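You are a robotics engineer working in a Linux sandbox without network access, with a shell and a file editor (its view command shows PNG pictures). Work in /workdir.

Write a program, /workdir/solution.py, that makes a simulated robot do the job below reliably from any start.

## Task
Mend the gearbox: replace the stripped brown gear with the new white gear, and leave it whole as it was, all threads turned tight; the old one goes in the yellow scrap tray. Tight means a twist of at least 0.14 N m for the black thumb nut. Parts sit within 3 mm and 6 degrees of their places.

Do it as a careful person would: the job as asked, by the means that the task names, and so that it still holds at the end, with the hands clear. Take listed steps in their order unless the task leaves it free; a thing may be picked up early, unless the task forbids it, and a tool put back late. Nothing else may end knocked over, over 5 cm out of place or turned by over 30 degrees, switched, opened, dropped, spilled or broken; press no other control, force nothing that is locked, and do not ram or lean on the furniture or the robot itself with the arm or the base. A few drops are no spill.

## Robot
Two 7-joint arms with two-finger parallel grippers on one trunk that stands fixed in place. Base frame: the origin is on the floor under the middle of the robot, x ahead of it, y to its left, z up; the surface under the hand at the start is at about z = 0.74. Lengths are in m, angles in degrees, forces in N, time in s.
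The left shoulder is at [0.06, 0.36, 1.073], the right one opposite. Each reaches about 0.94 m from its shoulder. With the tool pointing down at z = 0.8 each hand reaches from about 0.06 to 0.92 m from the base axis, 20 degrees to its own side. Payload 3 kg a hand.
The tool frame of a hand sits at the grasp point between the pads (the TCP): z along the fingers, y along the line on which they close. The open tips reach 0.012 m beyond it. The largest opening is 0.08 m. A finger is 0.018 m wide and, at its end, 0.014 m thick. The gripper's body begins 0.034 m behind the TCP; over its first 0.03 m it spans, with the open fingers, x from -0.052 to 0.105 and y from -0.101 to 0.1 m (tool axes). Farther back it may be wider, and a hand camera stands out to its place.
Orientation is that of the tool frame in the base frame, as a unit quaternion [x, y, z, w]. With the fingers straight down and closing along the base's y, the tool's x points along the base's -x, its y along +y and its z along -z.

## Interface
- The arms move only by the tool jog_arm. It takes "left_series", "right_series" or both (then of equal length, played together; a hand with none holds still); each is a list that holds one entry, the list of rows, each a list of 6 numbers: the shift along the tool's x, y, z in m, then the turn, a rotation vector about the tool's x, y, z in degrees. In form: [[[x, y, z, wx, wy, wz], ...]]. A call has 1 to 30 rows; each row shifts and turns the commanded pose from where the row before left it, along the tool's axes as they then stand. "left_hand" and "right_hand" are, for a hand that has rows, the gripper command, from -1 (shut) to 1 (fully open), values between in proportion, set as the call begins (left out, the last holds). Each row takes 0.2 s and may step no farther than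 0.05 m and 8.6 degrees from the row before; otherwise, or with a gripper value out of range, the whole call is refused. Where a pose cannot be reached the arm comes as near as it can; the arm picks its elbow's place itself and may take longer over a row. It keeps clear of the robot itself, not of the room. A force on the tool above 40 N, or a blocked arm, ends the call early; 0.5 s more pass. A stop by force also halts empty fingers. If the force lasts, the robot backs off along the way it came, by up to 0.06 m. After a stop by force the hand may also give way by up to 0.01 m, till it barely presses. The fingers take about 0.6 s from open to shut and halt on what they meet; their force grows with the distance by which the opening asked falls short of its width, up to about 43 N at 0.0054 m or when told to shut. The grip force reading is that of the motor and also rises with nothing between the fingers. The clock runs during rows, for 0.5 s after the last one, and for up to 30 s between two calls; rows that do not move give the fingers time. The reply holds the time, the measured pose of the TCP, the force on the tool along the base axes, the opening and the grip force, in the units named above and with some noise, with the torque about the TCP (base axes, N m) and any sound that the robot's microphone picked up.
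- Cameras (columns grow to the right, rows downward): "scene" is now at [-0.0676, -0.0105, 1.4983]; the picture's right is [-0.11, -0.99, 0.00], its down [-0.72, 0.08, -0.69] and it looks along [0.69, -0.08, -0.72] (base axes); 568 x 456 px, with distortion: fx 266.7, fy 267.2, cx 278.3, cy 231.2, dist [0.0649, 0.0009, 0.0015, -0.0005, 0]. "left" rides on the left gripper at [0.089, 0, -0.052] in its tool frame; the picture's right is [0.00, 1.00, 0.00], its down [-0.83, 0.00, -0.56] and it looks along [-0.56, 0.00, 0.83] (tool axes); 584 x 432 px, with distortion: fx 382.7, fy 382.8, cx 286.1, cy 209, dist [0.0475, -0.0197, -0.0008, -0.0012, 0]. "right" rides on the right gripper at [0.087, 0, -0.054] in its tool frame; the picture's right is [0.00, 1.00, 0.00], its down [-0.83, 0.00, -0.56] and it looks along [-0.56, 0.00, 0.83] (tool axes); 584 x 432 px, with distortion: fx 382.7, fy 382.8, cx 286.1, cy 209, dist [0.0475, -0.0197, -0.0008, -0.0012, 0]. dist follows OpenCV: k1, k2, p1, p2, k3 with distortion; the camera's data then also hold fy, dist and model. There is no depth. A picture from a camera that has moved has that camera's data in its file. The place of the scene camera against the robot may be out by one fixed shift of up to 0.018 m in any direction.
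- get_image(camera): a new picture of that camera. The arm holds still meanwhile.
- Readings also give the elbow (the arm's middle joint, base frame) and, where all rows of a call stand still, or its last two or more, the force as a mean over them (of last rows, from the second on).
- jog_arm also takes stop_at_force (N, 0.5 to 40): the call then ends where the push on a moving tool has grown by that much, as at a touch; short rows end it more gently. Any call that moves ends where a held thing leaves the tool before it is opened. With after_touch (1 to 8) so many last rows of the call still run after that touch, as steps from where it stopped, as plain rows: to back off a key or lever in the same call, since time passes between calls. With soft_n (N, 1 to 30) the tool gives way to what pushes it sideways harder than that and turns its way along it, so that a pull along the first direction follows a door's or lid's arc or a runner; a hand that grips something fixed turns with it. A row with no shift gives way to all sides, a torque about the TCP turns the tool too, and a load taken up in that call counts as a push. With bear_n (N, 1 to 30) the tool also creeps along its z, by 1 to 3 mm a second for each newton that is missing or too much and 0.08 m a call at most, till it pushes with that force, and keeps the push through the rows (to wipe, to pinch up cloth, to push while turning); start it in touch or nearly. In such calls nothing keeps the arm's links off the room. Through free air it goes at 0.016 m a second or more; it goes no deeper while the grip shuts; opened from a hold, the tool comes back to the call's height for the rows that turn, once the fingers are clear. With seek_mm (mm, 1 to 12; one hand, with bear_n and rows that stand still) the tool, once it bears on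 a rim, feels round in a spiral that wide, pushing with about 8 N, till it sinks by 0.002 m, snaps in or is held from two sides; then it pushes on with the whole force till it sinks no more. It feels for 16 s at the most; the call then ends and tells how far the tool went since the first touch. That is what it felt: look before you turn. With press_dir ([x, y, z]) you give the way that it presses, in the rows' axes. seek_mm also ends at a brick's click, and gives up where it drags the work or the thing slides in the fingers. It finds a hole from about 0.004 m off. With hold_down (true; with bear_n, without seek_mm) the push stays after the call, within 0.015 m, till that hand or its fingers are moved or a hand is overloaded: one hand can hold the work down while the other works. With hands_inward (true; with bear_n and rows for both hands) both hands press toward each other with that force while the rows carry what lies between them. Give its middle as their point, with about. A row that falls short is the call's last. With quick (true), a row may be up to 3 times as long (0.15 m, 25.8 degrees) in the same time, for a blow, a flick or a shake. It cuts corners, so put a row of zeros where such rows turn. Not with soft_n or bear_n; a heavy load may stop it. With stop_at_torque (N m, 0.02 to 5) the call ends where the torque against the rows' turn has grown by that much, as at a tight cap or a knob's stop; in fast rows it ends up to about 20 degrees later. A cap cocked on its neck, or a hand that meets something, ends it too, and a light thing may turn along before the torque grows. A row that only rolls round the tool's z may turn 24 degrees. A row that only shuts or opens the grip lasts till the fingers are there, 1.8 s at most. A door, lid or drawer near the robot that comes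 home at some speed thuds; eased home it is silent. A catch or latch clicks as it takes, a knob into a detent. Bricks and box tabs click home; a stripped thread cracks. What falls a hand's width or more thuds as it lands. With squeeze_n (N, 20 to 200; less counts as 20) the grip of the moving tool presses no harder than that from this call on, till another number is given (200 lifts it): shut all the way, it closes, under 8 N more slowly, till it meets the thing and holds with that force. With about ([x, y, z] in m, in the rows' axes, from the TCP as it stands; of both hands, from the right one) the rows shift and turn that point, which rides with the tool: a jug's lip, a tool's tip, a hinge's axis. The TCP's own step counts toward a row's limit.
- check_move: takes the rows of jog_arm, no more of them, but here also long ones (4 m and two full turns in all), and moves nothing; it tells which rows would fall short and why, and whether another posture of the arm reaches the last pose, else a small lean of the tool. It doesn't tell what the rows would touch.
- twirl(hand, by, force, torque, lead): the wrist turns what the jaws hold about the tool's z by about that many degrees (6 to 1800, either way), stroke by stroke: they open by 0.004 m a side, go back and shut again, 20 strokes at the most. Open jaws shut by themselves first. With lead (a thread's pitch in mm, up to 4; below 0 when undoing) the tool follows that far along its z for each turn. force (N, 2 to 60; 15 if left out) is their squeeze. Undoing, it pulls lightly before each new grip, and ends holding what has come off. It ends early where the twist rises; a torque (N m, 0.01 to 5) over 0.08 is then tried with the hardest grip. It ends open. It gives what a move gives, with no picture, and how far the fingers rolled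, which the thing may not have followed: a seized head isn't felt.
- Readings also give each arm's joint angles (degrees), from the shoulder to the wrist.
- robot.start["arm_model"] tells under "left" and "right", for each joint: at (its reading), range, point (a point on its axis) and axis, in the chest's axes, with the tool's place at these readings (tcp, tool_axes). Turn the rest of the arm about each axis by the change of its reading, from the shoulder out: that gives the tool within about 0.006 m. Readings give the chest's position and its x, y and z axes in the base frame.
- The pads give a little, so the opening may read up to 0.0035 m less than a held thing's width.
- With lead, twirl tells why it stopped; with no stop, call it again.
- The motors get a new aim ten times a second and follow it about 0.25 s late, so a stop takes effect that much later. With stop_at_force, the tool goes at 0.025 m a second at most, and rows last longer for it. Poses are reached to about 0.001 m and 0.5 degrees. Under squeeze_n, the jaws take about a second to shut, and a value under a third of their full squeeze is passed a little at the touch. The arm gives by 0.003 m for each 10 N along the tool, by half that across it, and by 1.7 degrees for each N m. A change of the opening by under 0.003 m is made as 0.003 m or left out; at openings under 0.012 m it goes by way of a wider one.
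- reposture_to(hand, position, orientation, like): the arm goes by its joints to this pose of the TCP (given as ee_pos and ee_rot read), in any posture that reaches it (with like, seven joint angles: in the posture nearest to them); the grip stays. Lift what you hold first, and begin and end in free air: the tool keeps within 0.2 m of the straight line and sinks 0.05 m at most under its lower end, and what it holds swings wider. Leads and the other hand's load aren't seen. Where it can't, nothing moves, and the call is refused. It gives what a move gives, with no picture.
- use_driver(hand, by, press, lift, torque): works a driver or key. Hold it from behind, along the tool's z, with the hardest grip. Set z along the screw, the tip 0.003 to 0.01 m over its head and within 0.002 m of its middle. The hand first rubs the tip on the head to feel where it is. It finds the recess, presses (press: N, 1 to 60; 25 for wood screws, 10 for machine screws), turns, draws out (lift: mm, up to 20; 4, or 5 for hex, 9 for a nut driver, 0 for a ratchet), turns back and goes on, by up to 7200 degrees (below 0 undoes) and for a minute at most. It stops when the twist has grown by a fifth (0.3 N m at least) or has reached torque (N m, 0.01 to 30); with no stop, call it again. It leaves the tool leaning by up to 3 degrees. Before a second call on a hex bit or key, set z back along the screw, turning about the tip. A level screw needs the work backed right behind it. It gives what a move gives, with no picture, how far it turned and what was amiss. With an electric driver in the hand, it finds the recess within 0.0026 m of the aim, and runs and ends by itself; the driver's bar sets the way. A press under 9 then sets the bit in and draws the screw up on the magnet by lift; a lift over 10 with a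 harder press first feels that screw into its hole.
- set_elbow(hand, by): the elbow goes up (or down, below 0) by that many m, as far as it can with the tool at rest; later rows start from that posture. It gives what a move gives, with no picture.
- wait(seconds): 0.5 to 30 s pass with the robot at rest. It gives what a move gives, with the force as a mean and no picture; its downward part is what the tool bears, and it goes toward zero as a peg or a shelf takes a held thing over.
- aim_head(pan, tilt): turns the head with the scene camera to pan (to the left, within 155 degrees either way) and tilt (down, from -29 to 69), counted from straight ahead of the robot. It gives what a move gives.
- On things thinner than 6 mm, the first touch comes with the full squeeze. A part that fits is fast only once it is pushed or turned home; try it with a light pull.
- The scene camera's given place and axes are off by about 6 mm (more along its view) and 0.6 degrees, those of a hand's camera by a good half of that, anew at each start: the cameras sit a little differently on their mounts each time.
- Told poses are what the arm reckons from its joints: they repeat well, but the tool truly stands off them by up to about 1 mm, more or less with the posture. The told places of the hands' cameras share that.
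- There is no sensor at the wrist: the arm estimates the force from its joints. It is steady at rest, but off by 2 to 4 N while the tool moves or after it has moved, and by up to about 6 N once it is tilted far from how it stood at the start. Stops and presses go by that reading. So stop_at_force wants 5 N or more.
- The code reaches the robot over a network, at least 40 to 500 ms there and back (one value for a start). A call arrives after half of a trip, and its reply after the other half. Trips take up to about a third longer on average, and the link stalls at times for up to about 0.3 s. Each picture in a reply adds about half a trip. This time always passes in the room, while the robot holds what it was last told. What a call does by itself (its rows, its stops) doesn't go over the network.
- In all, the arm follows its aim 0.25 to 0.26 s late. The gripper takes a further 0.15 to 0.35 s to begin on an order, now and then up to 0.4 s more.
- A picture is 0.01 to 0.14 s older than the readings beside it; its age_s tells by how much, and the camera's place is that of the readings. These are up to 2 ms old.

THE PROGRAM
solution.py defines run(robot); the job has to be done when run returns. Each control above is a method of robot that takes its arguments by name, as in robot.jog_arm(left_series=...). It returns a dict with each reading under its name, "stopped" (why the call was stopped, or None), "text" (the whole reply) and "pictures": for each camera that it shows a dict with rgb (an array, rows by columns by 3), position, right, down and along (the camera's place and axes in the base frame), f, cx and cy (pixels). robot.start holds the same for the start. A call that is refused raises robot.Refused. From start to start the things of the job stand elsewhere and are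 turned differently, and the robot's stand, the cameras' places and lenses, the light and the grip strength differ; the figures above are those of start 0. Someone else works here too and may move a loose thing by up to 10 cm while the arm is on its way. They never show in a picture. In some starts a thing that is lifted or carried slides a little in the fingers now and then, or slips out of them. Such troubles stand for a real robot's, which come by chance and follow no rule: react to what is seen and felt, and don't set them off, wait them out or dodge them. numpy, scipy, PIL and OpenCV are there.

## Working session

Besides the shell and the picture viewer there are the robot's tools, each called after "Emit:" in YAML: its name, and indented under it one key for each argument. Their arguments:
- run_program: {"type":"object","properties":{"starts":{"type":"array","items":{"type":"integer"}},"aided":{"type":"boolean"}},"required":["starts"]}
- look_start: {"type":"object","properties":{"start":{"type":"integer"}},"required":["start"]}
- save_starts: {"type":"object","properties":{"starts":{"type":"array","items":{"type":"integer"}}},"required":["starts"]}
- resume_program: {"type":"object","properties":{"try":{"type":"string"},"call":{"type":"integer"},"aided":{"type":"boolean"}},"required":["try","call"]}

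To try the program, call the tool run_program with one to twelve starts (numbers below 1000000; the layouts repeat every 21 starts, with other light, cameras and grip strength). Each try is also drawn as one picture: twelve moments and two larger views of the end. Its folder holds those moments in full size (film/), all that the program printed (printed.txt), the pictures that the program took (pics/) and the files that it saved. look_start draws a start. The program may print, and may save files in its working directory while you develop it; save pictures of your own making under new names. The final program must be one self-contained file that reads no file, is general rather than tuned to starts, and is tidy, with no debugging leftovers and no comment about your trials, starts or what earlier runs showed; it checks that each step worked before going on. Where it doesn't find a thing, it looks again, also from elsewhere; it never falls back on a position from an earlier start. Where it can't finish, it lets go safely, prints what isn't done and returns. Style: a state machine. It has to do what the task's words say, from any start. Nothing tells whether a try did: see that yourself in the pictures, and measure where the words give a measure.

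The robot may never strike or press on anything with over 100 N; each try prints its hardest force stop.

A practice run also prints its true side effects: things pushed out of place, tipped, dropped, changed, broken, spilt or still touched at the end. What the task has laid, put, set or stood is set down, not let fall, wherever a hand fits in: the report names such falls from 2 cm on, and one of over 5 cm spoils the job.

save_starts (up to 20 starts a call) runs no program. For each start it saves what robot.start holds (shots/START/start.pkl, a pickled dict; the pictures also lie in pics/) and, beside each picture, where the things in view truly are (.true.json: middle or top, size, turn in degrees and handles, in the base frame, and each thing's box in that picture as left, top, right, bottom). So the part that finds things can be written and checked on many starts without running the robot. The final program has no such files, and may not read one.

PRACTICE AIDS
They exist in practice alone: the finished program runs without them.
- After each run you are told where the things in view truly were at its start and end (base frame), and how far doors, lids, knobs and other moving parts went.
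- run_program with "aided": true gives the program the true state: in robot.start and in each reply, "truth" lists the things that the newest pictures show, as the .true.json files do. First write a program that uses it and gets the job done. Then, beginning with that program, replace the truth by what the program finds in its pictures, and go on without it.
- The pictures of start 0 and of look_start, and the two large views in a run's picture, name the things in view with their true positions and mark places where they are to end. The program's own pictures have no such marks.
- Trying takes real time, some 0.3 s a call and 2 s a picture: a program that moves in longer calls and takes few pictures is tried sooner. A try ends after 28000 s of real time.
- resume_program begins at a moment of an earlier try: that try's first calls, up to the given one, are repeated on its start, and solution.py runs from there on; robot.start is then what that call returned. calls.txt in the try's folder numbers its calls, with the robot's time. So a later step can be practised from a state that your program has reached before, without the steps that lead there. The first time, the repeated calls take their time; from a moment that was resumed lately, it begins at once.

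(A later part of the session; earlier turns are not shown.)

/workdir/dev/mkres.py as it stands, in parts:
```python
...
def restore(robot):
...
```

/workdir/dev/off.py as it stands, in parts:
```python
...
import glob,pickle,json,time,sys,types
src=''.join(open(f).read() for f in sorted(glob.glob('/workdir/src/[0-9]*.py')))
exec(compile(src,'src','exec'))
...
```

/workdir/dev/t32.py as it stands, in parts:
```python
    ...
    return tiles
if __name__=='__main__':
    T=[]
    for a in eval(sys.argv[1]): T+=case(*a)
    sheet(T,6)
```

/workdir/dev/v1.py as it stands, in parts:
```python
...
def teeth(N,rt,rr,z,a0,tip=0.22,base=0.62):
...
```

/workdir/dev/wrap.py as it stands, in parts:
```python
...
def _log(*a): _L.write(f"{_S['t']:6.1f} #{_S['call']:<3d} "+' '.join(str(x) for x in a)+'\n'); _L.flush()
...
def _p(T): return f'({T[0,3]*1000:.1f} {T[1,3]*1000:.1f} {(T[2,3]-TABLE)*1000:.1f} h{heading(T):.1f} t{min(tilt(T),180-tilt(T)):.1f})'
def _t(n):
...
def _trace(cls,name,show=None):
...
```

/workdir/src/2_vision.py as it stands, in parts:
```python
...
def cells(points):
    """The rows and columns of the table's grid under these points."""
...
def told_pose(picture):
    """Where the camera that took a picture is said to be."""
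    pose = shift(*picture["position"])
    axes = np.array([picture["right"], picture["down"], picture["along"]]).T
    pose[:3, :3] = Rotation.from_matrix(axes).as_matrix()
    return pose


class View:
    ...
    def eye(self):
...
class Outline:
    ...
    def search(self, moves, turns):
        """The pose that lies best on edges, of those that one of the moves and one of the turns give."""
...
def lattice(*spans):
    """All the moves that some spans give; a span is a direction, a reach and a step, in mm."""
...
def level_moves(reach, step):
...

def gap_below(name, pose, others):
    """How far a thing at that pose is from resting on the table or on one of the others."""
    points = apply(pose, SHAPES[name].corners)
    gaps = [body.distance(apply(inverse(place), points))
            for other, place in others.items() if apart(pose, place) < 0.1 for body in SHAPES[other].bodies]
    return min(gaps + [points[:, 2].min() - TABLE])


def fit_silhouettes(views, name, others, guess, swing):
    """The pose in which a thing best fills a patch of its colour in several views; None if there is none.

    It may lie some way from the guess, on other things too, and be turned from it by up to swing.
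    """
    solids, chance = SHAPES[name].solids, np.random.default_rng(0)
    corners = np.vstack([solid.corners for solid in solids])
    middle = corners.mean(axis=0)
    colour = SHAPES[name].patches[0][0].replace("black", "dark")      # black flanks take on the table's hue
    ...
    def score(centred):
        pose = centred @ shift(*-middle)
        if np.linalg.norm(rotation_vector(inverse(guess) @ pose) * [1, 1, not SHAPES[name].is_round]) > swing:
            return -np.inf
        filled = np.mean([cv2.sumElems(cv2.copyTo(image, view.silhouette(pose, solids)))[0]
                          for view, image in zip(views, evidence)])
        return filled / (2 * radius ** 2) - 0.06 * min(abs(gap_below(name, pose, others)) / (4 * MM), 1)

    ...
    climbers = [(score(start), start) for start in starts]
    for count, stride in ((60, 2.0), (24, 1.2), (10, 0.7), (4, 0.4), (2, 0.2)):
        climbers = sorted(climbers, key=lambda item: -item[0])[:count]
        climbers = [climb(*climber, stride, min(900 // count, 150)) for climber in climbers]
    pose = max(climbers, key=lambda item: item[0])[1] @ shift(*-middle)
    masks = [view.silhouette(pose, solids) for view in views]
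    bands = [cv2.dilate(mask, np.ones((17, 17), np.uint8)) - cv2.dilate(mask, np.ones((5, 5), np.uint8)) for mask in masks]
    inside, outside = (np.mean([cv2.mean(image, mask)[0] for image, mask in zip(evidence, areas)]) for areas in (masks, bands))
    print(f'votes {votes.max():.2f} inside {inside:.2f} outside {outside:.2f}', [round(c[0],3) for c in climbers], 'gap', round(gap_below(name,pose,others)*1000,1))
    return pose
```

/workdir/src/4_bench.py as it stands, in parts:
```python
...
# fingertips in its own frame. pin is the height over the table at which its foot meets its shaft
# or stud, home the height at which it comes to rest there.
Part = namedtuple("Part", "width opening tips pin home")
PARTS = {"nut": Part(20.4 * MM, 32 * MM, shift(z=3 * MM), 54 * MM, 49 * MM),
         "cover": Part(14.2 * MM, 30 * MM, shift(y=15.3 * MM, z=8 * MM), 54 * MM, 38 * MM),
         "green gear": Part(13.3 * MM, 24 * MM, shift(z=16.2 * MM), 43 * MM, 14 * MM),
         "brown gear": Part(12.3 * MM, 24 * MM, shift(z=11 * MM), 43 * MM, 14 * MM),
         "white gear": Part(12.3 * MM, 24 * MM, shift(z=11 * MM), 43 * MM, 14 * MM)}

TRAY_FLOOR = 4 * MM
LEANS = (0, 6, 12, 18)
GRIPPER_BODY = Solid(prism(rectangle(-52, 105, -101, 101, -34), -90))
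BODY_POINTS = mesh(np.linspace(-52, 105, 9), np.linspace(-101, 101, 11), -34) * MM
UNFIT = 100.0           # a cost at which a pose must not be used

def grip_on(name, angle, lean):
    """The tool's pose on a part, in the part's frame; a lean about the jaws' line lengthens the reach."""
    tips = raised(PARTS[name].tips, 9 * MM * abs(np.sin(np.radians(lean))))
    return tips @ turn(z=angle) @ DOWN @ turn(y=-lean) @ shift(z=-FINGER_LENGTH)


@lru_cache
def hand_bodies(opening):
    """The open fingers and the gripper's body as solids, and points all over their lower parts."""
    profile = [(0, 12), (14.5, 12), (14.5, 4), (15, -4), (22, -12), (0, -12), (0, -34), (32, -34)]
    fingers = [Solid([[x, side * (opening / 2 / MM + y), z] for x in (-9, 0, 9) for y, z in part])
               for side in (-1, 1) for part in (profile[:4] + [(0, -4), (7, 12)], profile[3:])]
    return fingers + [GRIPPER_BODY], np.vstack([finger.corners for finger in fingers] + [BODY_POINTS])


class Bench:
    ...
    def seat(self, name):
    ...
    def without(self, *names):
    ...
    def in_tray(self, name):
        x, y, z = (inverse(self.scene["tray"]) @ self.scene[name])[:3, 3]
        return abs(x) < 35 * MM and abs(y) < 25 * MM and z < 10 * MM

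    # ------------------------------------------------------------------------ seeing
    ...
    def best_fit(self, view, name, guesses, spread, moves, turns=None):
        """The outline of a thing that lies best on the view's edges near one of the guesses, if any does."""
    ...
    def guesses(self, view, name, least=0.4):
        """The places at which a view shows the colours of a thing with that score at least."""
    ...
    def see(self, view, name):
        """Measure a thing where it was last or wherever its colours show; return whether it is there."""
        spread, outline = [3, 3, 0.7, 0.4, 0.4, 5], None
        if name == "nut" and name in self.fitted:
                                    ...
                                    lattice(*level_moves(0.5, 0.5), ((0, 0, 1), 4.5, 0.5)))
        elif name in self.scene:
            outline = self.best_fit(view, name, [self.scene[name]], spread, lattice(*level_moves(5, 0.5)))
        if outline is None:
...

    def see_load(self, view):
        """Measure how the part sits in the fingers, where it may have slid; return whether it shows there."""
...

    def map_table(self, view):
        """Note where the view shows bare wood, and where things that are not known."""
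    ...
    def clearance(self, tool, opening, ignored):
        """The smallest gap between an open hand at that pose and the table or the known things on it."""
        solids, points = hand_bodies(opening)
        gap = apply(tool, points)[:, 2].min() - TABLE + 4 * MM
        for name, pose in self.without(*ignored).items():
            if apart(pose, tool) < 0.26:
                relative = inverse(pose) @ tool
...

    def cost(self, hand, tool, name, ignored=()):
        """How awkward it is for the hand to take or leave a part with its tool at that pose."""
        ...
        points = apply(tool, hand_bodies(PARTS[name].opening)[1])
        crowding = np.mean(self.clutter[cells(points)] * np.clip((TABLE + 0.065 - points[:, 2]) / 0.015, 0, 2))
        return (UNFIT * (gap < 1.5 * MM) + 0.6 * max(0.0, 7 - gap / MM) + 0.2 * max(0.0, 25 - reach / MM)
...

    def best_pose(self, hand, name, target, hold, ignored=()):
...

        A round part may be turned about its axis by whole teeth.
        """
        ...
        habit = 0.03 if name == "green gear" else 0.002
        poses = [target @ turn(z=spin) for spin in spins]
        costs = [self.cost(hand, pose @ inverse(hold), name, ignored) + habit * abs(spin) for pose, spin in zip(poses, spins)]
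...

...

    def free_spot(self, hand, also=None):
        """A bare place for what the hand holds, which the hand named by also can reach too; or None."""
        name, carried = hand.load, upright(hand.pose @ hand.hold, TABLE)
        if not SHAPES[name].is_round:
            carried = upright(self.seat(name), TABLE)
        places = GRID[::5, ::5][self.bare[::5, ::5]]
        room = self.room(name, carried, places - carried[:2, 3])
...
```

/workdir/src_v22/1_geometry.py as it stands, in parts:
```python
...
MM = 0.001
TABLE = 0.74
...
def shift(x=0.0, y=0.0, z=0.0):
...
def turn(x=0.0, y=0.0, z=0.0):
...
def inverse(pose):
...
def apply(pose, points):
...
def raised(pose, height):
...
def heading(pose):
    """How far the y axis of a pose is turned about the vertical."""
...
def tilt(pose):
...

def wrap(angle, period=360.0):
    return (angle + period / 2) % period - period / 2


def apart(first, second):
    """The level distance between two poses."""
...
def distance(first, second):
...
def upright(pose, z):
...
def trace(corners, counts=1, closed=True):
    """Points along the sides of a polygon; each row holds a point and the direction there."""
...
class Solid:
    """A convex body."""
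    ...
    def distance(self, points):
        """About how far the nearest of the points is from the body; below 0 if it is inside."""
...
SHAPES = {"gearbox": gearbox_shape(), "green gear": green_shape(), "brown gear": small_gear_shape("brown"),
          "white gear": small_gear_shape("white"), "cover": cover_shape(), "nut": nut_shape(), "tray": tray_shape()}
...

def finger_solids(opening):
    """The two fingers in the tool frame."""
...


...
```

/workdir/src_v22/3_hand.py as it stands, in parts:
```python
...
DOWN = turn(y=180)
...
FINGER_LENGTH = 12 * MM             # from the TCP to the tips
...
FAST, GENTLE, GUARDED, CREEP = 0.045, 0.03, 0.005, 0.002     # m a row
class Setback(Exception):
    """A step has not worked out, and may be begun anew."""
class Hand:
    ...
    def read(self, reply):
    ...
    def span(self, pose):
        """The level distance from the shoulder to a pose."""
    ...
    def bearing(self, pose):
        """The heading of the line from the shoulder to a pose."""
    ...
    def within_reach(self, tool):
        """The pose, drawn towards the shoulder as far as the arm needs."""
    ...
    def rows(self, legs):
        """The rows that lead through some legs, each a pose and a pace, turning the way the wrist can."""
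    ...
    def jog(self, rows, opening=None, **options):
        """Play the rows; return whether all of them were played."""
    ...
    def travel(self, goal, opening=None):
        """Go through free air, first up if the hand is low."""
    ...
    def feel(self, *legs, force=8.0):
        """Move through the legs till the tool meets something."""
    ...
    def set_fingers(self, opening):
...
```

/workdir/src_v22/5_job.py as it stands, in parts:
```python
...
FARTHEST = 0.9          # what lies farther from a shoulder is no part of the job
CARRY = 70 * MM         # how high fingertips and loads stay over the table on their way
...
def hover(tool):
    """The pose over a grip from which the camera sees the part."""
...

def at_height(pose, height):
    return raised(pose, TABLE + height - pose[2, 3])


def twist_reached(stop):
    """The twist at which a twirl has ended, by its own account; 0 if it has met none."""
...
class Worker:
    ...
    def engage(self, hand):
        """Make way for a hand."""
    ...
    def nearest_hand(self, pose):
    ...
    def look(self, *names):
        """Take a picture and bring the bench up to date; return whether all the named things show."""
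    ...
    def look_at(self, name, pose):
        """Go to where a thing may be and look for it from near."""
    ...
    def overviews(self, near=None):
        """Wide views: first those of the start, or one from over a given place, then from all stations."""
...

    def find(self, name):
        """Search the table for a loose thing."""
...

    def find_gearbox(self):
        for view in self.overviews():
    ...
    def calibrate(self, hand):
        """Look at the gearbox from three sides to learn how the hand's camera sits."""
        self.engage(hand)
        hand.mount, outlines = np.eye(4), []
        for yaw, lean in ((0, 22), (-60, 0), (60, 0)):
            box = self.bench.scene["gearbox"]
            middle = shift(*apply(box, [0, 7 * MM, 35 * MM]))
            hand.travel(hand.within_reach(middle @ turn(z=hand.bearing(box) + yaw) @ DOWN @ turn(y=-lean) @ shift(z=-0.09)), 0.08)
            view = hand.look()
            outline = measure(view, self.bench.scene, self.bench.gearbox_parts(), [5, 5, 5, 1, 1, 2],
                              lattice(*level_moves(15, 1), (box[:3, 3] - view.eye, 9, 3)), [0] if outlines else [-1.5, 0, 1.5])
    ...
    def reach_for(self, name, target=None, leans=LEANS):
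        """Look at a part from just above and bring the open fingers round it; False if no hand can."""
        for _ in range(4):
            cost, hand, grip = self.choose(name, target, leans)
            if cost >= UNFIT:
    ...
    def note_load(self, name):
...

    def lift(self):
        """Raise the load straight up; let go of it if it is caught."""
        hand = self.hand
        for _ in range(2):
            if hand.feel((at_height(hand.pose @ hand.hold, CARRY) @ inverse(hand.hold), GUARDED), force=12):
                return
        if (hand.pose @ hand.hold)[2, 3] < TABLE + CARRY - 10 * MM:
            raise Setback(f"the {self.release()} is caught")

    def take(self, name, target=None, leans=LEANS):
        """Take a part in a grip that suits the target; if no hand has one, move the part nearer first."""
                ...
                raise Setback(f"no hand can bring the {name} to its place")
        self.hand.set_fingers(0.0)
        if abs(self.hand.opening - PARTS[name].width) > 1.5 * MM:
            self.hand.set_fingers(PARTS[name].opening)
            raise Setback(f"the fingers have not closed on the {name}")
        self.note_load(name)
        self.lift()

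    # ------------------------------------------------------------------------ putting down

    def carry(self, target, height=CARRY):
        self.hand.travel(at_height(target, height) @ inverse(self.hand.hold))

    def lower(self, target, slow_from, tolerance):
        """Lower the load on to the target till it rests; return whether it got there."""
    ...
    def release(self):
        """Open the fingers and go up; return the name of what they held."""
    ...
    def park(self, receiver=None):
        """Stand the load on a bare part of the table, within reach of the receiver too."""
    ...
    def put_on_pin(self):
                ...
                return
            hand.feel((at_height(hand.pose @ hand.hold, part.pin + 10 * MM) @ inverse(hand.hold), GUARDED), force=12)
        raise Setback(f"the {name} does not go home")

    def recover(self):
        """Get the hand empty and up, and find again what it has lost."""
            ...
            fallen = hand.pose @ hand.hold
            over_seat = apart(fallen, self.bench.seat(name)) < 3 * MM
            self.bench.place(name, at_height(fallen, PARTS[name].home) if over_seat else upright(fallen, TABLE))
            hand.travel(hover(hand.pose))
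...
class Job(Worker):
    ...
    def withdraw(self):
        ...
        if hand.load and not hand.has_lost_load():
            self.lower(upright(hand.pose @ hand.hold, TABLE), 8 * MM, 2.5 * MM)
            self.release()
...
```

View /workdir/tmp/a.png

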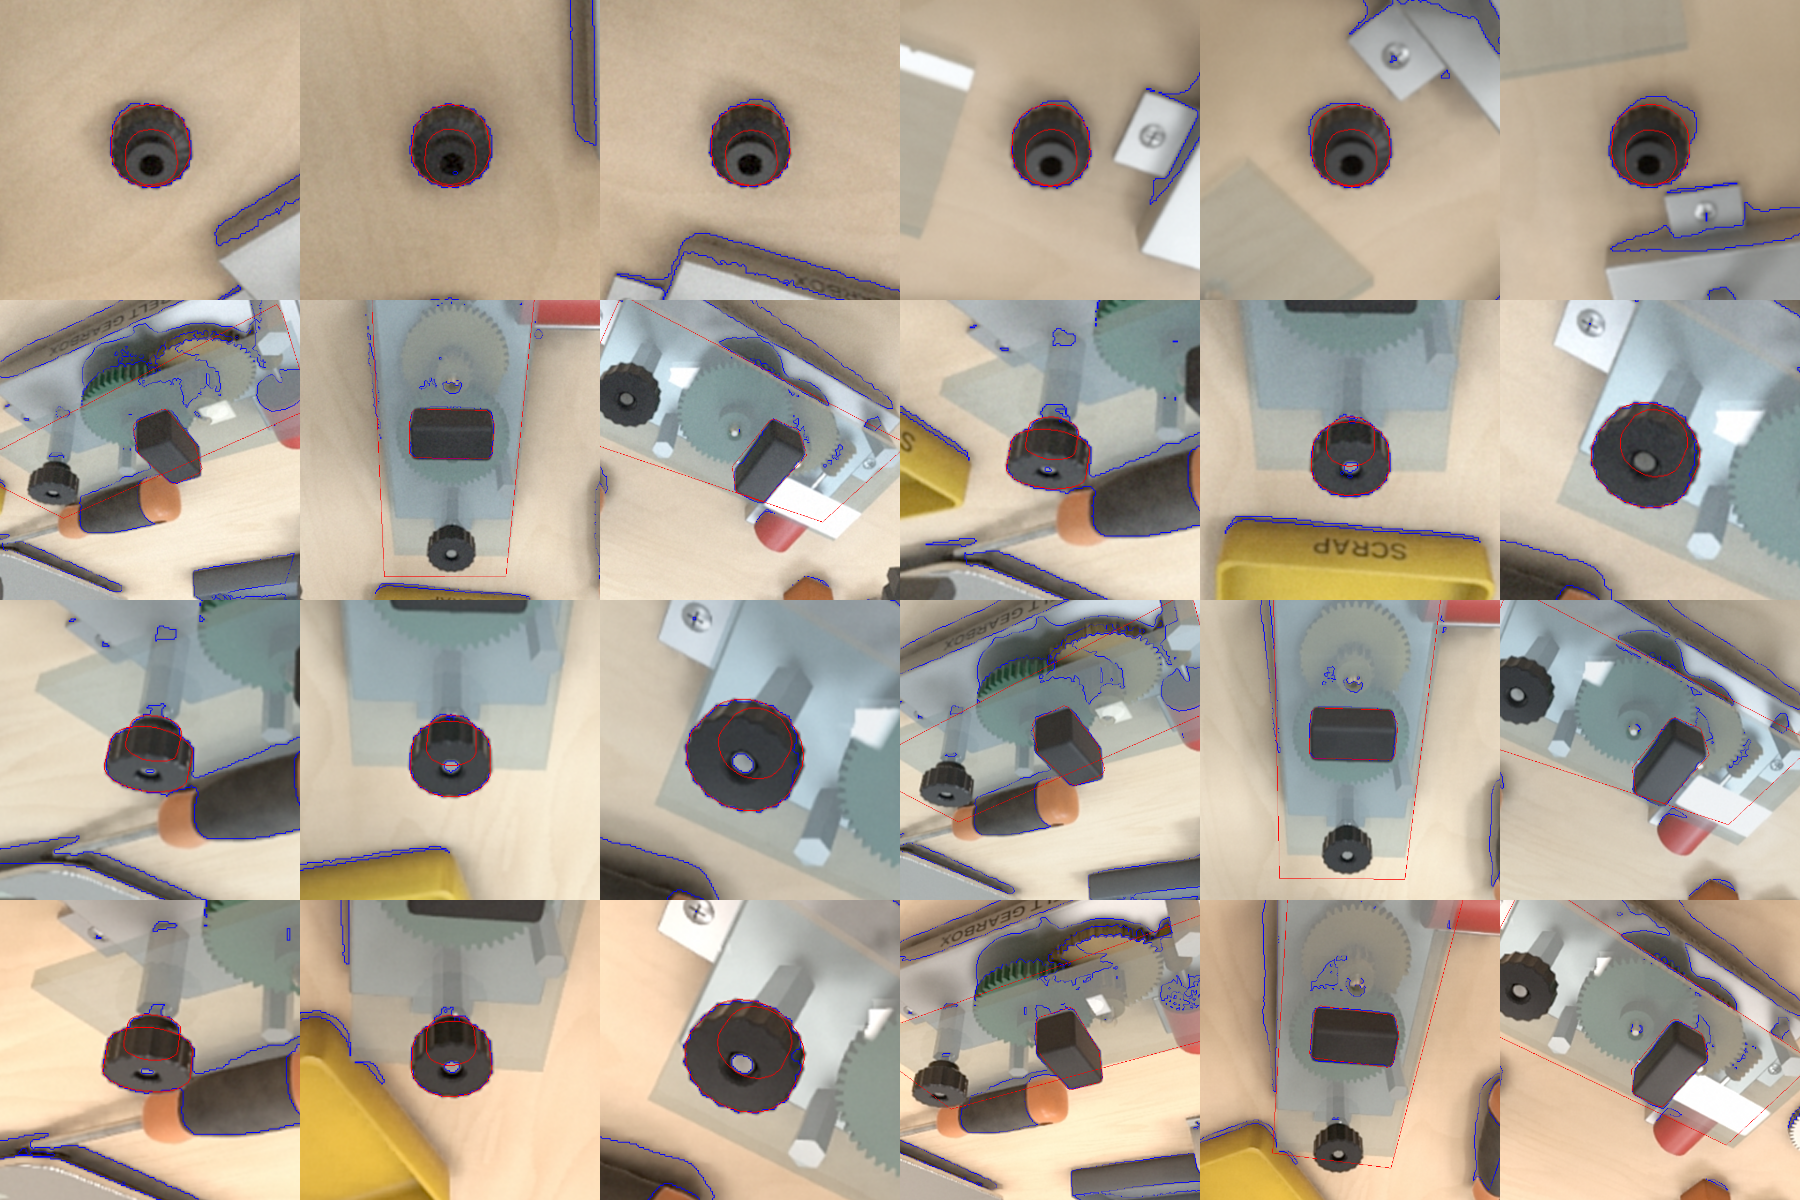

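```bash
cd /workdir && python - <<'E'
def sub(p,pairs):
    s=open(p).read()
    for a,b in pairs:
        assert s.count(a)==1,(p,a,s.count(a))
        s=s.replace(a,b)
    open(p,'w').write(s)
def between(p,a,b):
    s=open(p).read(); return s[s.index(a):s.index(b)]

sub('src/1_geometry.py',[('''def wrap(angle, period=360.0):''','''def lean_of(tool):
    """How far a tool leans from straight down about the line of its jaws; above 0 with its camera low."""
    return np.degrees(np.arctan2(-tool[2, 0], -tool[2, 2]))


def wrap(angle, period=360.0):'''),
('''def finger_solids(opening):''','''def lowest(name, pose):
    """How high the lowest point of a thing at that pose is over the table."""
    return apply(pose, SHAPES[name].corners)[:, 2].min() - TABLE


def at_height(name, pose, height):
    return raised(pose, height - lowest(name, pose))


def nearest_gap(pose, bodies, points, scene):
    """The smallest gap between the things of a scene and some bodies, with these points on them, at a pose."""
    gaps = [np.inf]
    for name, place in scene.items():
        if apart(place, pose) < np.linalg.norm(points, axis=1).max() + 0.1:
            relative = inverse(place) @ pose
            theirs, ours = apply(inverse(relative), SHAPES[name].corners), apply(relative, points)
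            gaps += [body.distance(theirs) for body in bodies] + [body.distance(ours) for body in SHAPES[name].bodies]
    return min(gaps)


def finger_solids(opening):''')])

p='src/2_vision.py'
sub(p,[(between(p,'def gap_below','def fit_silhouettes'),''),
('''        return filled / (2 * radius ** 2) - 0.06 * min(abs(gap_below(name, pose, others)) / (4 * MM), 1)''',
'''        gap = min(lowest(name, pose), nearest_gap(pose, SHAPES[name].bodies, SHAPES[name].corners, others))
        return filled / (2 * radius ** 2) - 0.06 * min(abs(gap) / (4 * MM), 1)'''),
(between(p,"    print(f'votes","    return pose\n\x00") if False else '''    print(f'votes {votes.max():.2f} inside {inside:.2f} outside {outside:.2f}', [round(c[0],3) for c in climbers], 'gap', round(gap_below(name,pose,others)*1000,1))
    return pose
''','''    _log(f'      votes {votes.max():.2f} inside {inside:.2f} outside {outside:.2f}', _p(pose), _t(name))
    return pose if inside > 0.55 and outside < -0.5 else None
''')])

p='src/4_bench.py'
sub(p,[('''# or stud, home the height at which it comes to rest there.
Part = namedtuple("Part", "width opening tips pin home")''','''# or stud, home the height at which it comes to rest there. swing is how far a fall may turn it.
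Part = namedtuple("Part", "width opening tips pin home swing")'''),
('54 * MM, 49 * MM)','54 * MM, 49 * MM, 180)'),('54 * MM, 38 * MM)','54 * MM, 38 * MM, 50)'),
('shift(z=16.2 * MM), 43 * MM, 14 * MM)','shift(z=16.2 * MM), 43 * MM, 14 * MM, 90)'),
('''"brown gear": Part(12.3 * MM, 24 * MM, shift(z=11 * MM), 43 * MM, 14 * MM)''','''"brown gear": Part(12.3 * MM, 24 * MM, shift(z=11 * MM), 43 * MM, 14 * MM, 180)'''),
('''"white gear": Part(12.3 * MM, 24 * MM, shift(z=11 * MM), 43 * MM, 14 * MM)''','''"white gear": Part(12.3 * MM, 24 * MM, shift(z=11 * MM), 43 * MM, 14 * MM, 180)'''),
(between(p,'GRIPPER_BODY =','UNFIT ='),'''LEAN_LIMITS = (-50, 34)     # beyond these the gripper's body or its camera meets the table before the fingers
BODY_PROFILE = trace([[-52, 0, -90], [-52, 0, -46], [-43, 0, -34], [72, 0, -34], [105, 0, -58], [105, 0, -90]],
                     [1, 1, 7, 3, 1], False)
GRIPPER_BODY = Solid([[x, y, z] for y in np.linspace(-101, 101, 11) for x, z in (
    (-52, -90), (-52, -46), *((x, -34) for x in np.linspace(-43, 72, 7)), (88, -46), (105, -58), (105, -90))])
'''),
('''BODY_PROFILE = trace([[-52, 0, -90], [-52, 0, -46], [-43, 0, -34], [72, 0, -34], [105, 0, -58], [105, 0, -90]],
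                     [1, 1, 7, 3, 1], False)
''',''),
(between(p,'def grip_on','@lru_cache'),'''def grip_on(name, angle, lean):
    """The tool's pose on a part, in the part's frame; a lean about the jaws' line lengthens the reach.

    The more the fingers lean, the farther they go past the part's axis, to keep it between the pads.
    """
    past = np.sign(lean) * np.clip(0.4 * (abs(lean) - 18), 0, 6) * MM
    tips = PARTS[name].tips @ turn(z=angle) @ shift(x=past, z=9 * MM * abs(np.sin(np.radians(lean))))
    return tips @ DOWN @ turn(y=-lean) @ shift(z=-FINGER_LENGTH)


def excess_lean(tool):
    return lean_of(tool) - np.clip(lean_of(tool), *LEAN_LIMITS)


'''),
('''    return fingers + [GRIPPER_BODY], np.vstack([finger.corners for finger in fingers] + [BODY_POINTS])''',
'''    return fingers + [GRIPPER_BODY], np.vstack([body.corners for body in fingers + [GRIPPER_BODY]])'''),
('''        x, y, z = (inverse(self.scene["tray"]) @ self.scene[name])[:3, 3]
        return abs(x) < 35 * MM and abs(y) < 25 * MM and z < 10 * MM
''','''        corners = apply(inverse(self.scene["tray"]) @ self.scene[name], SHAPES[name].corners)
        return (np.abs(corners[:, :2]) < [55 * MM, 45 * MM]).all() and corners[:, 2].min() < 10 * MM

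    def is_askew(self, name):
        """Whether a part is neither where the job wants it nor upright on the table."""
        if name not in PARTS or name in self.fitted or name == "brown gear" and self.in_tray(name):
            return False
        return tilt(self.scene[name]) > 6 or self.scene[name][2, 3] > TABLE + 3.5 * MM
'''),
('''            outline = self.best_fit(view, name, [self.scene[name]], spread, lattice(*level_moves(5, 0.5)))''',
'''            last = upright(self.scene[name], self.scene[name][2, 3])
            outline = self.best_fit(view, name, [last], spread, lattice(*level_moves(5, 0.5)))'''),
('''    def see_load(self, view):''','''    def see_fallen(self, views, name, place):
        """Measure a part that may lie in any posture near a place; return whether it is there."""
        guess = shift(*place[:2, 3], TABLE) @ turn(z=heading(self.scene.get(name, place)))
        pose = fit_silhouettes(views, name, self.without(name, "tray"), guess, PARTS[name].swing)
        if pose is not None:
            self.place(name, pose)
            if not self.is_askew(name):
                self.see(views[-1], name)
            for view in views:
                self.map_table(view)
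        return pose is not None

    def see_load(self, view):'''),
(between(p,'        solids, points = hand_bodies(opening)\n        gap','    def cost('),'''        solids, points = hand_bodies(opening)
        return min(apply(tool, points)[:, 2].min() - TABLE + 4 * MM, nearest_gap(tool, solids, points, self.without(*ignored)))

'''),
('''        crowding = np.mean(self.clutter[cells(points)] * np.clip((TABLE + 0.065 - points[:, 2]) / 0.015, 0, 2))''',
'''        crowding = np.mean(self.clutter[cells(points)] * np.maximum((TABLE + 0.065 - points[:, 2]) / 0.015, 0) ** 2)'''),
('''        A round part may be turned about its axis by whole teeth.''','''        A round part may be turned about the vertical by whole teeth.'''),
('''        poses = [target @ turn(z=spin) for spin in spins]''','''        poses = [shift(*target[:3, 3]) @ turn(z=spin) @ shift(*-target[:3, 3]) @ target for spin in spins]'''),
('''    def free_spot(self, hand, also=None):
        """A bare place for what the hand holds, which the hand named by also can reach too; or None."""
        name, carried = hand.load, upright(hand.pose @ hand.hold, TABLE)
        if not SHAPES[name].is_round:
            carried = upright(self.seat(name), TABLE)
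''','''    def righting_grips(self, hand, name):
        """The tool's poses for taking a fallen part, with costs that count how far from upright it would stay."""
        pose = frame = self.scene[name]
        if name == "nut":           # it is taken across its head however it lies
            x, y, z = apply(pose, [0, 0, NUT_HEAD])
            frame = shift(x, y, max(z - NUT_HEAD, TABLE + lowest(name, pose)))
            frame = frame @ turn(z=np.degrees(np.arctan2(pose[1, 2], pose[0, 2])))
        angles = range(0, 360, 15 if SHAPES[name].is_round else 180)
        for angle, lean in product(angles, (0, 18, -18, 34, -34, 50, -50, 70, -70, 90, -90)):
            tool = frame @ grip_on(name, angle, lean)
            grip = inverse(pose) @ tool
            if abs(excess_lean(tool)) < 1 and abs(tool[2, 1]) < 0.6 and abs(grip[2, 1]) < 0.15:
                cost = self.cost(hand, tool, name)
                if cost < UNFIT:
                    yield cost + max(0.0, abs(excess_lean(grip)) - 10), tool

    def standing(self, hand):
        """The load's pose for setting it down below the hand: upright, or as nearly as the hand can lean."""
        name, grip = hand.load, inverse(hand.hold)
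        yaw = heading(hand.pose) - heading(grip) if SHAPES[name].is_round else heading(self.seat(name))
        tool = shift(*(hand.pose @ hand.hold)[:2, 3]) @ turn(z=yaw) @ grip @ turn(y=excess_lean(grip))
        fingers = apply(tool, hand_bodies(PARTS[name].opening)[1])[:, 2].min() - TABLE
        return raised(tool @ hand.hold, -min(fingers, lowest(name, tool @ hand.hold)))

    def free_spot(self, hand, also=None):
        """A bare place for what the hand holds, which the hand named by also can reach too; or None."""
        name, carried = hand.load, self.standing(hand)
'''),
('''TRAY_FLOOR = 4 * MM
''','''NUT_HEAD = 9.5 * MM         # from its foot to the middle of its head
TRAY_FLOOR = 4 * MM
''')])

p='src/5_job.py'
sub(p,[(between(p,'def at_height','def twist_reached'),''),
(between(p,'    def find(self, name):','    def find_gearbox'),'''    def views_round(self, hand, middle, distance):
        """Pictures of a place from three sides."""
        for yaw, lean in ((0, 22), (-60, 0), (60, 0)):
            tool = middle @ turn(z=hand.bearing(middle) + yaw) @ DOWN @ turn(y=-lean) @ shift(z=-distance)
            self.engage(hand).travel(hand.within_reach(tool), 0.08)
            yield hand.look()

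    def likely_places(self, name):
        """Where a thing may be: first where it was last, then wherever the overviews show its colours."""
        last, tried = self.bench.scene.get(name), []
        if last is not None:
            yield last
        for least in (0.7, 0.3):
            for view in self.overviews(last):
                for guess in self.bench.guesses(view, name, least):
                    in_range = self.nearest_hand(guess).span(guess) < FARTHEST
                    if in_range and sum(apart(guess, other) < 0.03 for other in tried) < 2:
                        tried.append(guess)
                        yield guess

    def identify(self, name, place):
        """Whether a thing is at about that place, upright or not."""
        seen = self.look_at(name, place)
        if name in PARTS and (name == "nut" or not seen):       # a nut on its head looks much like an upright one
            place = self.bench.scene[name] if seen else place
            views = list(self.views_round(self.hand, shift(*place[:2, 3], TABLE + 0.02), 0.11))
            seen |= self.bench.see_fallen(views, name, place)
        return seen

    def find(self, name):
        """Search the table for a loose thing, and stand it up if it has fallen over."""
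        for _ in range(6):
            if not any(self.identify(name, place) for place in self.likely_places(name)):
                raise Setback(f"the {name} is nowhere to be seen")
            if not self.bench.is_askew(name):
                return
            self.stand_up(name)
        raise Setback(f"the {name} does not stay upright")

'''),
('''        self.engage(hand)
        hand.mount, outlines = np.eye(4), []
        for yaw, lean in ((0, 22), (-60, 0), (60, 0)):
            box = self.bench.scene["gearbox"]
            middle = shift(*apply(box, [0, 7 * MM, 35 * MM]))
            hand.travel(hand.within_reach(middle @ turn(z=hand.bearing(box) + yaw) @ DOWN @ turn(y=-lean) @ shift(z=-0.09)), 0.08)
            view = hand.look()
''','''        hand.mount, outlines = np.eye(4), []
        for view in self.views_round(hand, shift(*apply(self.bench.scene["gearbox"], [0, 7 * MM, 35 * MM])), 0.09):
            box = self.bench.scene["gearbox"]
'''),
('''        for _ in range(4):
            cost, hand, grip = self.choose''','''        if self.bench.is_askew(name):
            self.find(name)
        for _ in range(4):
            cost, hand, grip = self.choose'''),
('''    def lift(self):
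        """Raise the load straight up; let go of it if it is caught."""
        hand = self.hand
        for _ in range(2):
            if hand.feel((at_height(hand.pose @ hand.hold, CARRY) @ inverse(hand.hold), GUARDED), force=12):
                return
        if (hand.pose @ hand.hold)[2, 3] < TABLE + CARRY - 10 * MM:
            raise Setback(f"the {self.release()} is caught")
''','''    def lift(self, height=CARRY):
        """Raise the load straight up; let go of it if it is caught."""
        hand = self.hand
        top = at_height(hand.load, hand.pose @ hand.hold, height) @ inverse(hand.hold)
        for _ in range(2):
            if hand.feel((top, GUARDED), force=12):
                return
        if distance(hand.pose, top) > 10 * MM:
            raise Setback(f"the {self.release()} is caught")

    def grasp(self, name, tolerance):
        self.hand.set_fingers(0.0)
        if abs(self.hand.opening - PARTS[name].width) > tolerance:
            self.hand.set_fingers(PARTS[name].opening)
            raise Setback(f"the fingers have not closed on the {name}")
        self.note_load(name)
        self.lift()
'''),
('''        self.hand.set_fingers(0.0)
        if abs(self.hand.opening - PARTS[name].width) > 1.5 * MM:
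            self.hand.set_fingers(PARTS[name].opening)
            raise Setback(f"the fingers have not closed on the {name}")
        self.note_load(name)
        self.lift()

    # ---''','''        self.grasp(name, 1.5 * MM)

    def stand_up(self, name):
        """Take a fallen part and set it down on bare table, turned upright as far as the hand can lean."""
        options = [(cost, hand, tool) for hand in self.hands for cost, tool in self.bench.righting_grips(hand, name)]
        if not options:
            raise Setback(f"no hand can take the fallen {name}")
        _, hand, tool = min(options, key=lambda option: option[0])
        near = tool @ shift(z=-15 * MM)
        self.engage(hand).travel(hover(near), PARTS[name].opening)
        hand.feel((near, GUARDED), (tool, GUARDED))
        if distance(hand.pose, tool) > 4 * MM:
            raise Setback(f"the fingers do not get round the fallen {name}")
        self.grasp(name, 3.5 * MM)
        target = self.bench.free_spot(hand)
        if target is None:
            raise Setback(f"there is no free place for the {name}")
        self.carry(target)
        if not self.lower(target, 12 * MM, 10 * MM):
            raise Setback(f"the {name} cannot be stood on the table")
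        self.release()

    # ---'''),
('''        self.hand.travel(at_height(target, height) @ inverse(self.hand.hold))''','''        self.hand.travel(at_height(self.hand.load, target, height) @ inverse(self.hand.hold))'''),
('''            hand.feel((at_height(hand.pose @ hand.hold, part.pin + 10 * MM) @ inverse(hand.hold), GUARDED), force=12)
''','''            self.lift(part.pin + 10 * MM)
'''),
('''            over_seat = apart(fallen, self.bench.seat(name)) < 3 * MM
            self.bench.place(name, at_height(fallen, PARTS[name].home) if over_seat else upright(fallen, TABLE))''',
'''            over_seat = apart(fallen, self.bench.seat(name)) < 3 * MM
            self.bench.place(name, upright(fallen, TABLE + PARTS[name].home * over_seat))'''),
('''            self.lower(upright(hand.pose @ hand.hold, TABLE), 8 * MM, 2.5 * MM)''','''            self.lower(at_height(hand.load, hand.pose @ hand.hold, 0.0), 8 * MM, 2.5 * MM)''')])
E
sed -i "s/^src=''.join/_log=print; _p=lambda T:''; _t=lambda n:''\nsrc=''.join/" dev/off.py
cat dev/t10.py; cat > dev/x9.py <<'E'
def _run(robot):
    import time
    job=restore(robot); seed=int(time.time())%100000; rng=np.random.default_rng(seed); print('seed',seed)
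    for name,mode in PLAN:
        try:
            job.take(name); h=job.hand
            target=job.bench.free_spot(h)
            if mode=='box':
                p=apply(job.bench.scene['gearbox'],[rng.uniform(-.035,.035),rng.uniform(-.06,.075),0]); target=shift(*(p-target[:3,3])*[1,1,0])@target
            job.carry(target)
            a=rng.uniform(0,6.28); d=np.array([np.cos(a),np.sin(a),0]); here=h.pose.copy()
            h.travel(shift(*(-0.03*d))@here)
            h.load=None; h.jog(h.rows([(shift(*(0.01*d))@here,0.01)]),PARTS[name].width+0.006)
            h.load=name; h.opening=0; n=_S['n']; t0=_S['t']; _log('DROP',name,mode)
            for attempt in range(3):
                try:
                    job.recover()
                    if attempt: job.find(name)
                    break
                except Setback as e: print('   ',e)
            else: print('GAVE UP',name,mode,'v',n+1); return
            print(name,mode,'v',n+1,'->',_p(job.bench.scene[name]),_t(name),name in job.bench.fitted,f"{_S['t']-t0:.0f}s")
            if name in job.bench.fitted: job.take(name); job.park()
        except Setback as e: print('SETBACK',name,e); job.recover()
E
cat >> dev/wrap.py <<'E'
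_trace(Worker,'stand_up',lambda w,r,dt,n:_log('  STOOD UP',n,f'{dt:.1f}s'))
E
cat > dev/drop.sh <<'E'
#!/bin/bash
# drop.sh state.pkl "[(name,mode),...]"
cd /workdir; (echo "PLAN=$2"; cat dev/x9.py) > tmp/x9p.py; python dev/mkres.py $1 tmp/x9p.py
E
chmod +x dev/drop.sh; dev/drop.sh runs/022_start300/s_074_fit_white.pkl "[('nut','table')]*4"
```

```text
from off import *
class FR:
    def __init__(s,n): s.start=pickle.load(open(f'/workdir/shots/{n}/start.pkl','rb'))
for s in range(int(sys.argv[1]),int(sys.argv[2])):
    T=start_truth(s); w=Worker(FR(s)); b=w.bench; t0=time.time()
    b.place_gearbox(shift(*T['large green gear']['centre'][:2],TABLE))
    b.place('white gear',shift(*T['new white gear']['centre'][:2],TABLE))
    b.place('tray',shift(*T['yellow scrap tray']['centre'][:2],TABLE)@turn(z=T['yellow scrap tray']['yaw']))
    for v in w.first_views: b.map_table(v)
    out=[]
    def take(n,target=None,leans=LEANS):
        c,h,g=w.choose(n,target,leans)
        if c>=UNFIT:
            out.append(f'{n[:3]}:UNFIT{c:.0f}')
            if target is None: return
            take(n); park(min(w.hands,key=lambda h:apart(target,shift(*h.shoulder)))); c,h,g=w.choose(n,target,leans)
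            if c>=UNFIT: out.append('STILL UNFIT'); return
        w.hand=h; h.pose=b.scene[n]@g; w.note_load(n); out.append(f'{n[:3]}:{h.side[0]}{c:.0f}/l{180-tilt(g):.0f}')
    def park(r=None):
        h=w.hand; p=b.free_spot(h,r)
        if p is None: out.append('NOSPOT'); p=shift(0.3,0,TABLE)
        else: out.append('@%d,%d'%tuple((p-b.scene['gearbox'])[:2,3]*1000))
        b.place(h.load,p); h.load=None
    take('nut',None,(0,)); park(); take('cover'); park(); take('green gear'); park()
    tr=upright(b.scene['tray'],TABLE+TRAY_FLOOR); take('brown gear',tr); b.place('brown gear',tr); w.hand.load=None
    for n in ('white gear','green gear','cover','nut'):
        take(n,b.seat(n),(0,) if n=='nut' else LEANS); b.place(n,b.seat(n)); w.hand.load=None
    print(s,' '.join(out),round(time.time()-t0,1))
1669 solution.py
```

Emit:
resume_program:
  try: "runs/022_start300"
  call: 74
  aided: true

```text
start 300: the program ran to its end; ended at 1023 s after 258 calls; force stops 0; side effects: none; picture: runs/026_start300/film.png
truly, at the start (base frame, m): new white gear middle [0.557, 0.082, 0.751], turned -173.0 degrees; large green gear middle [0.685, -0.029, 0.766], turned -90.0 degrees; clear gearbox cover middle [0.685, -0.022, 0.788], turned -90.0 degrees; black thumb nut middle [0.685, -0.072, 0.79], turned -90.0 degrees; stripped brown gear middle [0.685, 0.002, 0.765], turned -90.0 degrees; scrap top [0.575, -0.199, 0.744], turned -84.0 degrees; yellow scrap tray middle [0.575, -0.199, 0.751], turned -84.0 degrees; front carton flap middle [0.828, 0.337, 0.825], turned to 25.0 degrees (shut 180.0, open 0.0); green block middle [0.793, 0.196, 0.752], turned -39.0 degrees; parts scale tare button middle [0.824, -0.375, 0.759], slid to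 -0.0 (shut 0.0, open 0.002); white block middle [0.788, 0.144, 0.752], turned -22.0 degrees; orange block middle [0.793, 0.092, 0.752], turned -5.0 degrees; red block middle [0.835, 0.2, 0.752], turned -90.0 degrees; right carton flap middle [0.902, 0.256, 0.827], turned to 38.0 degrees (shut 180.0, open 0.0); cross screwdriver middle [0.795, -0.16, 0.755], turned -82.0 degrees; yellow block middle [0.84, 0.148, 0.752], turned -73.0 degrees
truly, at the end (base frame, m): new white gear middle [0.557, 0.082, 0.751], turned -173.0 degrees; large green gear middle [0.581, 0.0, 0.752], turned -90.0 degrees; clear gearbox cover middle [0.7, -0.213, 0.75], turned -90.0 degrees; black thumb nut middle [0.716, 0.107, 0.747], turned 39.0 degrees; stripped brown gear middle [0.575, -0.198, 0.755], turned -117.0 degrees; scrap top [0.575, -0.199, 0.744], turned -84.0 degrees; white block middle [0.788, 0.144, 0.752], turned -22.0 degrees; orange block middle [0.793, 0.092, 0.752], turned -5.0 degrees; green block middle [0.793, 0.196, 0.752], turned -39.0 degrees; blue block middle [0.835, 0.096, 0.752], turned -56.0 degrees; yellow block middle [0.84, 0.148, 0.752], turned -73.0 degrees; red block middle [0.835, 0.2, 0.752], turned -90.0 degrees; belt speed dial middle [0.945, 0.026, 0.786], turned to 0.0 degrees (shut -120.0, open 120.0); cross screwdriver middle [0.795, -0.16, 0.755], turned -82.0 degrees; small carton middle [0.902, 0.337, 0.775], turned -90.0 degrees; back carton flap middle [0.963, 0.337, 0.838], turned to 68.0 degrees (shut 180.0, open 0.0)
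truly, parts that move: front carton flap turns from 180 (shut) to 0 (open) degrees: 25 at the start, 25 to 25 on the way, 25 at the end; parts scale tare button slides from 0 (shut) to 2 (open) mm: -0 at the start, -0 to -0 on the way, -0 at the end; right carton flap turns from 180 (shut) to 0 (open) degrees: 38 at the start, 38 to 38 on the way, 38 at the end; belt speed dial turns from -120 (shut) to 120 (open) degrees: 0 at the start, 0 to 0 on the way, 0 at the end; belt toggle switch turns from 0 (shut) to 25 (open) degrees: 0 at the start, 0 to 0 on the way, 0 at the end; back carton flap turns from 180 (shut) to 0 (open) degrees: 68 at the start, 68 to 68 on the way, 68 at the end
seed 16390
nut table v 2 -> (616.6 -67.6 -0.7 h85.4 t0.0) TRUE(617 -68 0 y-165 t0) False 13s
    the nut has slipped out of the fingers
    the nut does not stay upright
    the nut does not stay upright
GAVE UP nut table v 7
t 1022.4
```

```bash
cd /workdir; grep -n "DROP\|votes\|STOOD\|EXC\|lower\|free_spot\|hand=-1.0" runs/026_start300/log.txt | cut -c1-190 | head -60
```

```text
8: 333.8 #4       jog_arm right_series=3 right_hand=-1.0 -> 570.4 -80.6 14.1 w=20.0 f=[0.3, 0.7, 0.4] j7=33.2  
10: 337.5 #5     free_spot (600.0 -80.0 0.0 h44.8 t0.0) 0.2s
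14: 342.4 #8   DROP nut table
28: 355.8 #17        votes 0.89 inside 0.98 outside -0.72 (616.1 -68.3 -0.6 h79.5 t1.4) TRUE(617 -68 0 y-165 t0)
38: 369.2 #21      jog_arm right_series=3 right_hand=-1.0 -> 617.7 -68.0 14.9 w=19.8 f=[1.0, 1.8, -0.2] j7=11.0  
40: 373.0 #22    free_spot (620.0 100.0 0.0 h105.3 t0.0) 0.2s
44: 378.5 #25  DROP nut table
59: 398.0 #35        votes 0.93 inside 0.97 outside -0.90 (600.0 93.6 16.7 h139.3 t28.7) TRUE(604 91 0 y-145 t0)
63: 416.0 #39      jog_arm right_series=3 right_hand=-1.0 -> 604.1 90.7 15.3 w=20.2 f=[-0.7, 0.1, 0.7] j7=-103.1  
65: 419.8 #40    free_spot (620.0 110.0 12.8 h125.1 t78.8) 0.3s
68: 427.9 #42    lower True off [-0.29  0.88  1.27]
71: 431.6 #44    STOOD UP nut 0.4s
83: 452.5 #53        votes 0.92 inside 0.96 outside -0.87 (628.6 96.8 5.4 h89.3 t53.8) TRUE(626 102 -5 y-159 t47)
86: 465.3 #56      jog_arm left_series=3 left_hand=-1.0 -> 624.9 103.6 16.3 w=20.0 f=[-0.2, 0.8, 3.5] j7=-23.2  
88: 469.1 #57    free_spot (630.0 100.0 1.8 h175.0 t3.9) 0.2s
90: 474.1 #58  !!! EXC Setback('the nut has slipped out of the fingers')
104: 490.1 #67        votes 0.90 inside 0.98 outside -0.90 (605.1 89.8 13.3 h123.5 t1.5) TRUE(605 90 0 y-60 t180)
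107: 506.0 #70      jog_arm left_series=3 left_hand=-1.0 -> 605.9 90.3 17.3 w=20.0 f=[-0.3, -0.4, 3.4] j7=-95.7  
109: 509.9 #71    free_spot (660.0 140.0 13.6 h-126.5 t82.4) 0.2s
113: 523.2 #74    lower True off [ 0.35 -0.02  0.03]
116: 526.9 #76    STOOD UP nut 0.4s
127: 541.0 #84        votes 0.90 inside 0.89 outside -0.91 (661.3 138.5 6.6 h-108.2 t63.9) TRUE(656 137 -2 y124 t90)
131: 557.5 #88      jog_arm right_series=3 right_hand=-1.0 -> 653.6 135.3 16.8 w=21.1 f=[1.1, 1.4, 0.4] j7=9.4  
133: 561.3 #89    free_spot (570.0 -100.0 1.8 h-107.8 t14.0) 0.3s
136: 569.5 #91    lower True off [0.29 0.29 1.72]
139: 573.1 #93    STOOD UP nut 0.4s
151: 586.5 #101       votes 0.88 inside 0.93 outside -0.74 (563.9 -106.3 17.1 h144.4 t36.2) TRUE(571 -104 -3 y100 t48)
154: 599.0 #104     jog_arm right_series=3 right_hand=-1.0 -> 572.6 -102.7 18.1 w=20.0 f=[0.1, 0.5, 0.5] j7=-10.0  
156: 602.6 #105   free_spot (630.0 100.0 10.9 h118.3 t88.3) 0.4s
159: 612.3 #107   lower True off [-0.47  0.29 -1.62]
162: 616.4 #109   STOOD UP nut 0.5s
175: 634.5 #118       votes 0.88 inside 0.95 outside -0.93 (640.0 83.1 9.9 h-53.5 t87.2) TRUE(637 89 0 y30 t90)
178: 648.4 #121     jog_arm left_series=3 left_hand=-1.0 -> 635.3 91.9 17.7 w=20.0 f=[-2.3, 1.8, 3.7] j7=-13.7  
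180: 652.2 #122   free_spot (630.0 100.0 4.0 h109.3 t3.3) 0.2s
183: 663.0 #124   lower True off [1.02 0.4  0.19]
186: 666.5 #126   STOOD UP nut 0.3s
198: 681.0 #134       votes 0.92 inside 0.97 outside -0.90 (625.5 99.7 16.5 h125.9 t25.9) TRUE(629 98 0 y127 t0)
202: 698.6 #138     jog_arm right_series=3 right_hand=-1.0 -> 630.2 97.8 14.7 w=20.0 f=[-0.3, -0.1, -0.6] j7=-115.5  
204: 702.6 #139   free_spot (620.0 90.0 20.0 h119.9 t76.2) 0.3s
207: 710.5 #141   lower True off [-0.46  0.16 -4.63]
210: 714.3 #143   STOOD UP nut 0.4s
223: 734.8 #152       votes 0.92 inside 0.95 outside -0.90 (621.4 86.3 16.9 h89.3 t36.2) TRUE(626 82 -5 y97 t47)
227: 752.0 #156     jog_arm right_series=3 right_hand=-1.0 -> 625.9 83.1 15.5 w=21.1 f=[0.0, 0.2, 0.4] j7=-126.6  
229: 755.8 #157   free_spot (610.0 120.0 11.3 h137.2 t86.3) 0.3s
232: 763.7 #159   lower True off [-0.59  0.54 -0.28]
235: 767.4 #161   STOOD UP nut 0.4s
236: 767.4 #161 !!! EXC Setback('the nut does not stay upright')
249: 787.3 #170       votes 0.90 inside 0.93 outside -0.97 (618.2 100.4 9.5 h-33.9 t82.3) TRUE(613 104 -1 y59 t90)
252: 799.8 #173     jog_arm left_series=3 left_hand=-1.0 -> 607.1 107.4 17.6 w=20.0 f=[-1.4, 2.4, 3.3] j7=25.4  
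254: 803.6 #174   free_spot (660.0 130.0 1.7 h39.9 t14.5) 0.2s
257: 813.6 #176   lower True off [0.88 0.78 0.5 ]
260: 817.2 #178   STOOD UP nut 0.3s
272: 831.8 #186       votes 0.92 inside 0.96 outside -0.90 (661.6 135.2 16.3 h1.9 t23.4) TRUE(665 135 0 y136 t0)
275: 843.4 #189     jog_arm left_series=3 left_hand=-1.0 -> 668.7 134.1 17.2 w=20.0 f=[1.3, -0.3, 2.7] j7=27.4  
277: 847.2 #190   free_spot (720.0 110.0 15.8 h-25.5 t75.2) 0.3s
280: 855.4 #192   lower True off [-0.2  -0.81 -3.05]
283: 859.1 #194   STOOD UP nut 0.4s
295: 871.9 #202       votes 0.93 inside 0.97 outside -0.89 (734.3 104.5 16.4 h121.6 t23.3) TRUE(738 103 0 y107 t0)
298: 884.0 #205     jog_arm left_series=3 left_hand=-1.0 -> 740.6 100.9 17.2 w=20.0 f=[0.3, -1.3, 3.3] j7=-1.5  
300: 887.6 #206   free_spot (690.0 120.0 13.5 h121.4 t75.7) 0.3s
```

```bash
cd /workdir && cat > dev/cases.py <<'E'
"""cases of see_fallen in a run: (run, views, name)"""
import re,sys
def cases(run):
    out=[]; looks=[]; name=None
    for l in open(f'/workdir/runs/{run}/log.txt'):
        m=re.search(r'LOOK v(\d+)',l)
        if m: looks.append(int(m.group(1)))
        m=re.search(r'  see (.*) (True|False)',l)
        if m: name=m.group(1)
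        if 'votes' in l: out.append((run,tuple(looks[-3:]),name))
    return out
E
sed -i "s/^if __name__/from cases import cases\nif __name__/; s/sheet(T,6)/sheet(T,9 if len(T)>24 else 6)/" dev/t32.py; python dev/t32.py "cases('026_start300')[:12]" | grep err
```

```text
    err [-2.28 -1.07  3.37] tilt 155 0 4.2s
    err [-1.21  0.72  3.62] tilt 153 0 3.3s
    err [ 0.24 -0.68 -1.07] tilt 50 47 3.2s
    err [ 0.18 -0.29 -0.31] tilt 179 180 3.2s
    err [-0.17 -1.09 -1.52] tilt 64 90 2.6s
    err [-3.62 -0.54  2.9 ] tilt 145 48 3.0s
    err [-0.33 -0.16 -0.9 ] tilt 87 90 3.0s
    err [-0.96  0.5   3.56] tilt 154 0 3.2s
    err [ 0.69 -0.48 -1.12] tilt 52 47 3.3s
    err [-0.2  -0.17 -0.65] tilt 84 90 3.2s
    err [-0.87 -0.03  3.72] tilt 154 0 2.6s
    err [-1.41  0.02  3.36] tilt 156 0 2.5s
```

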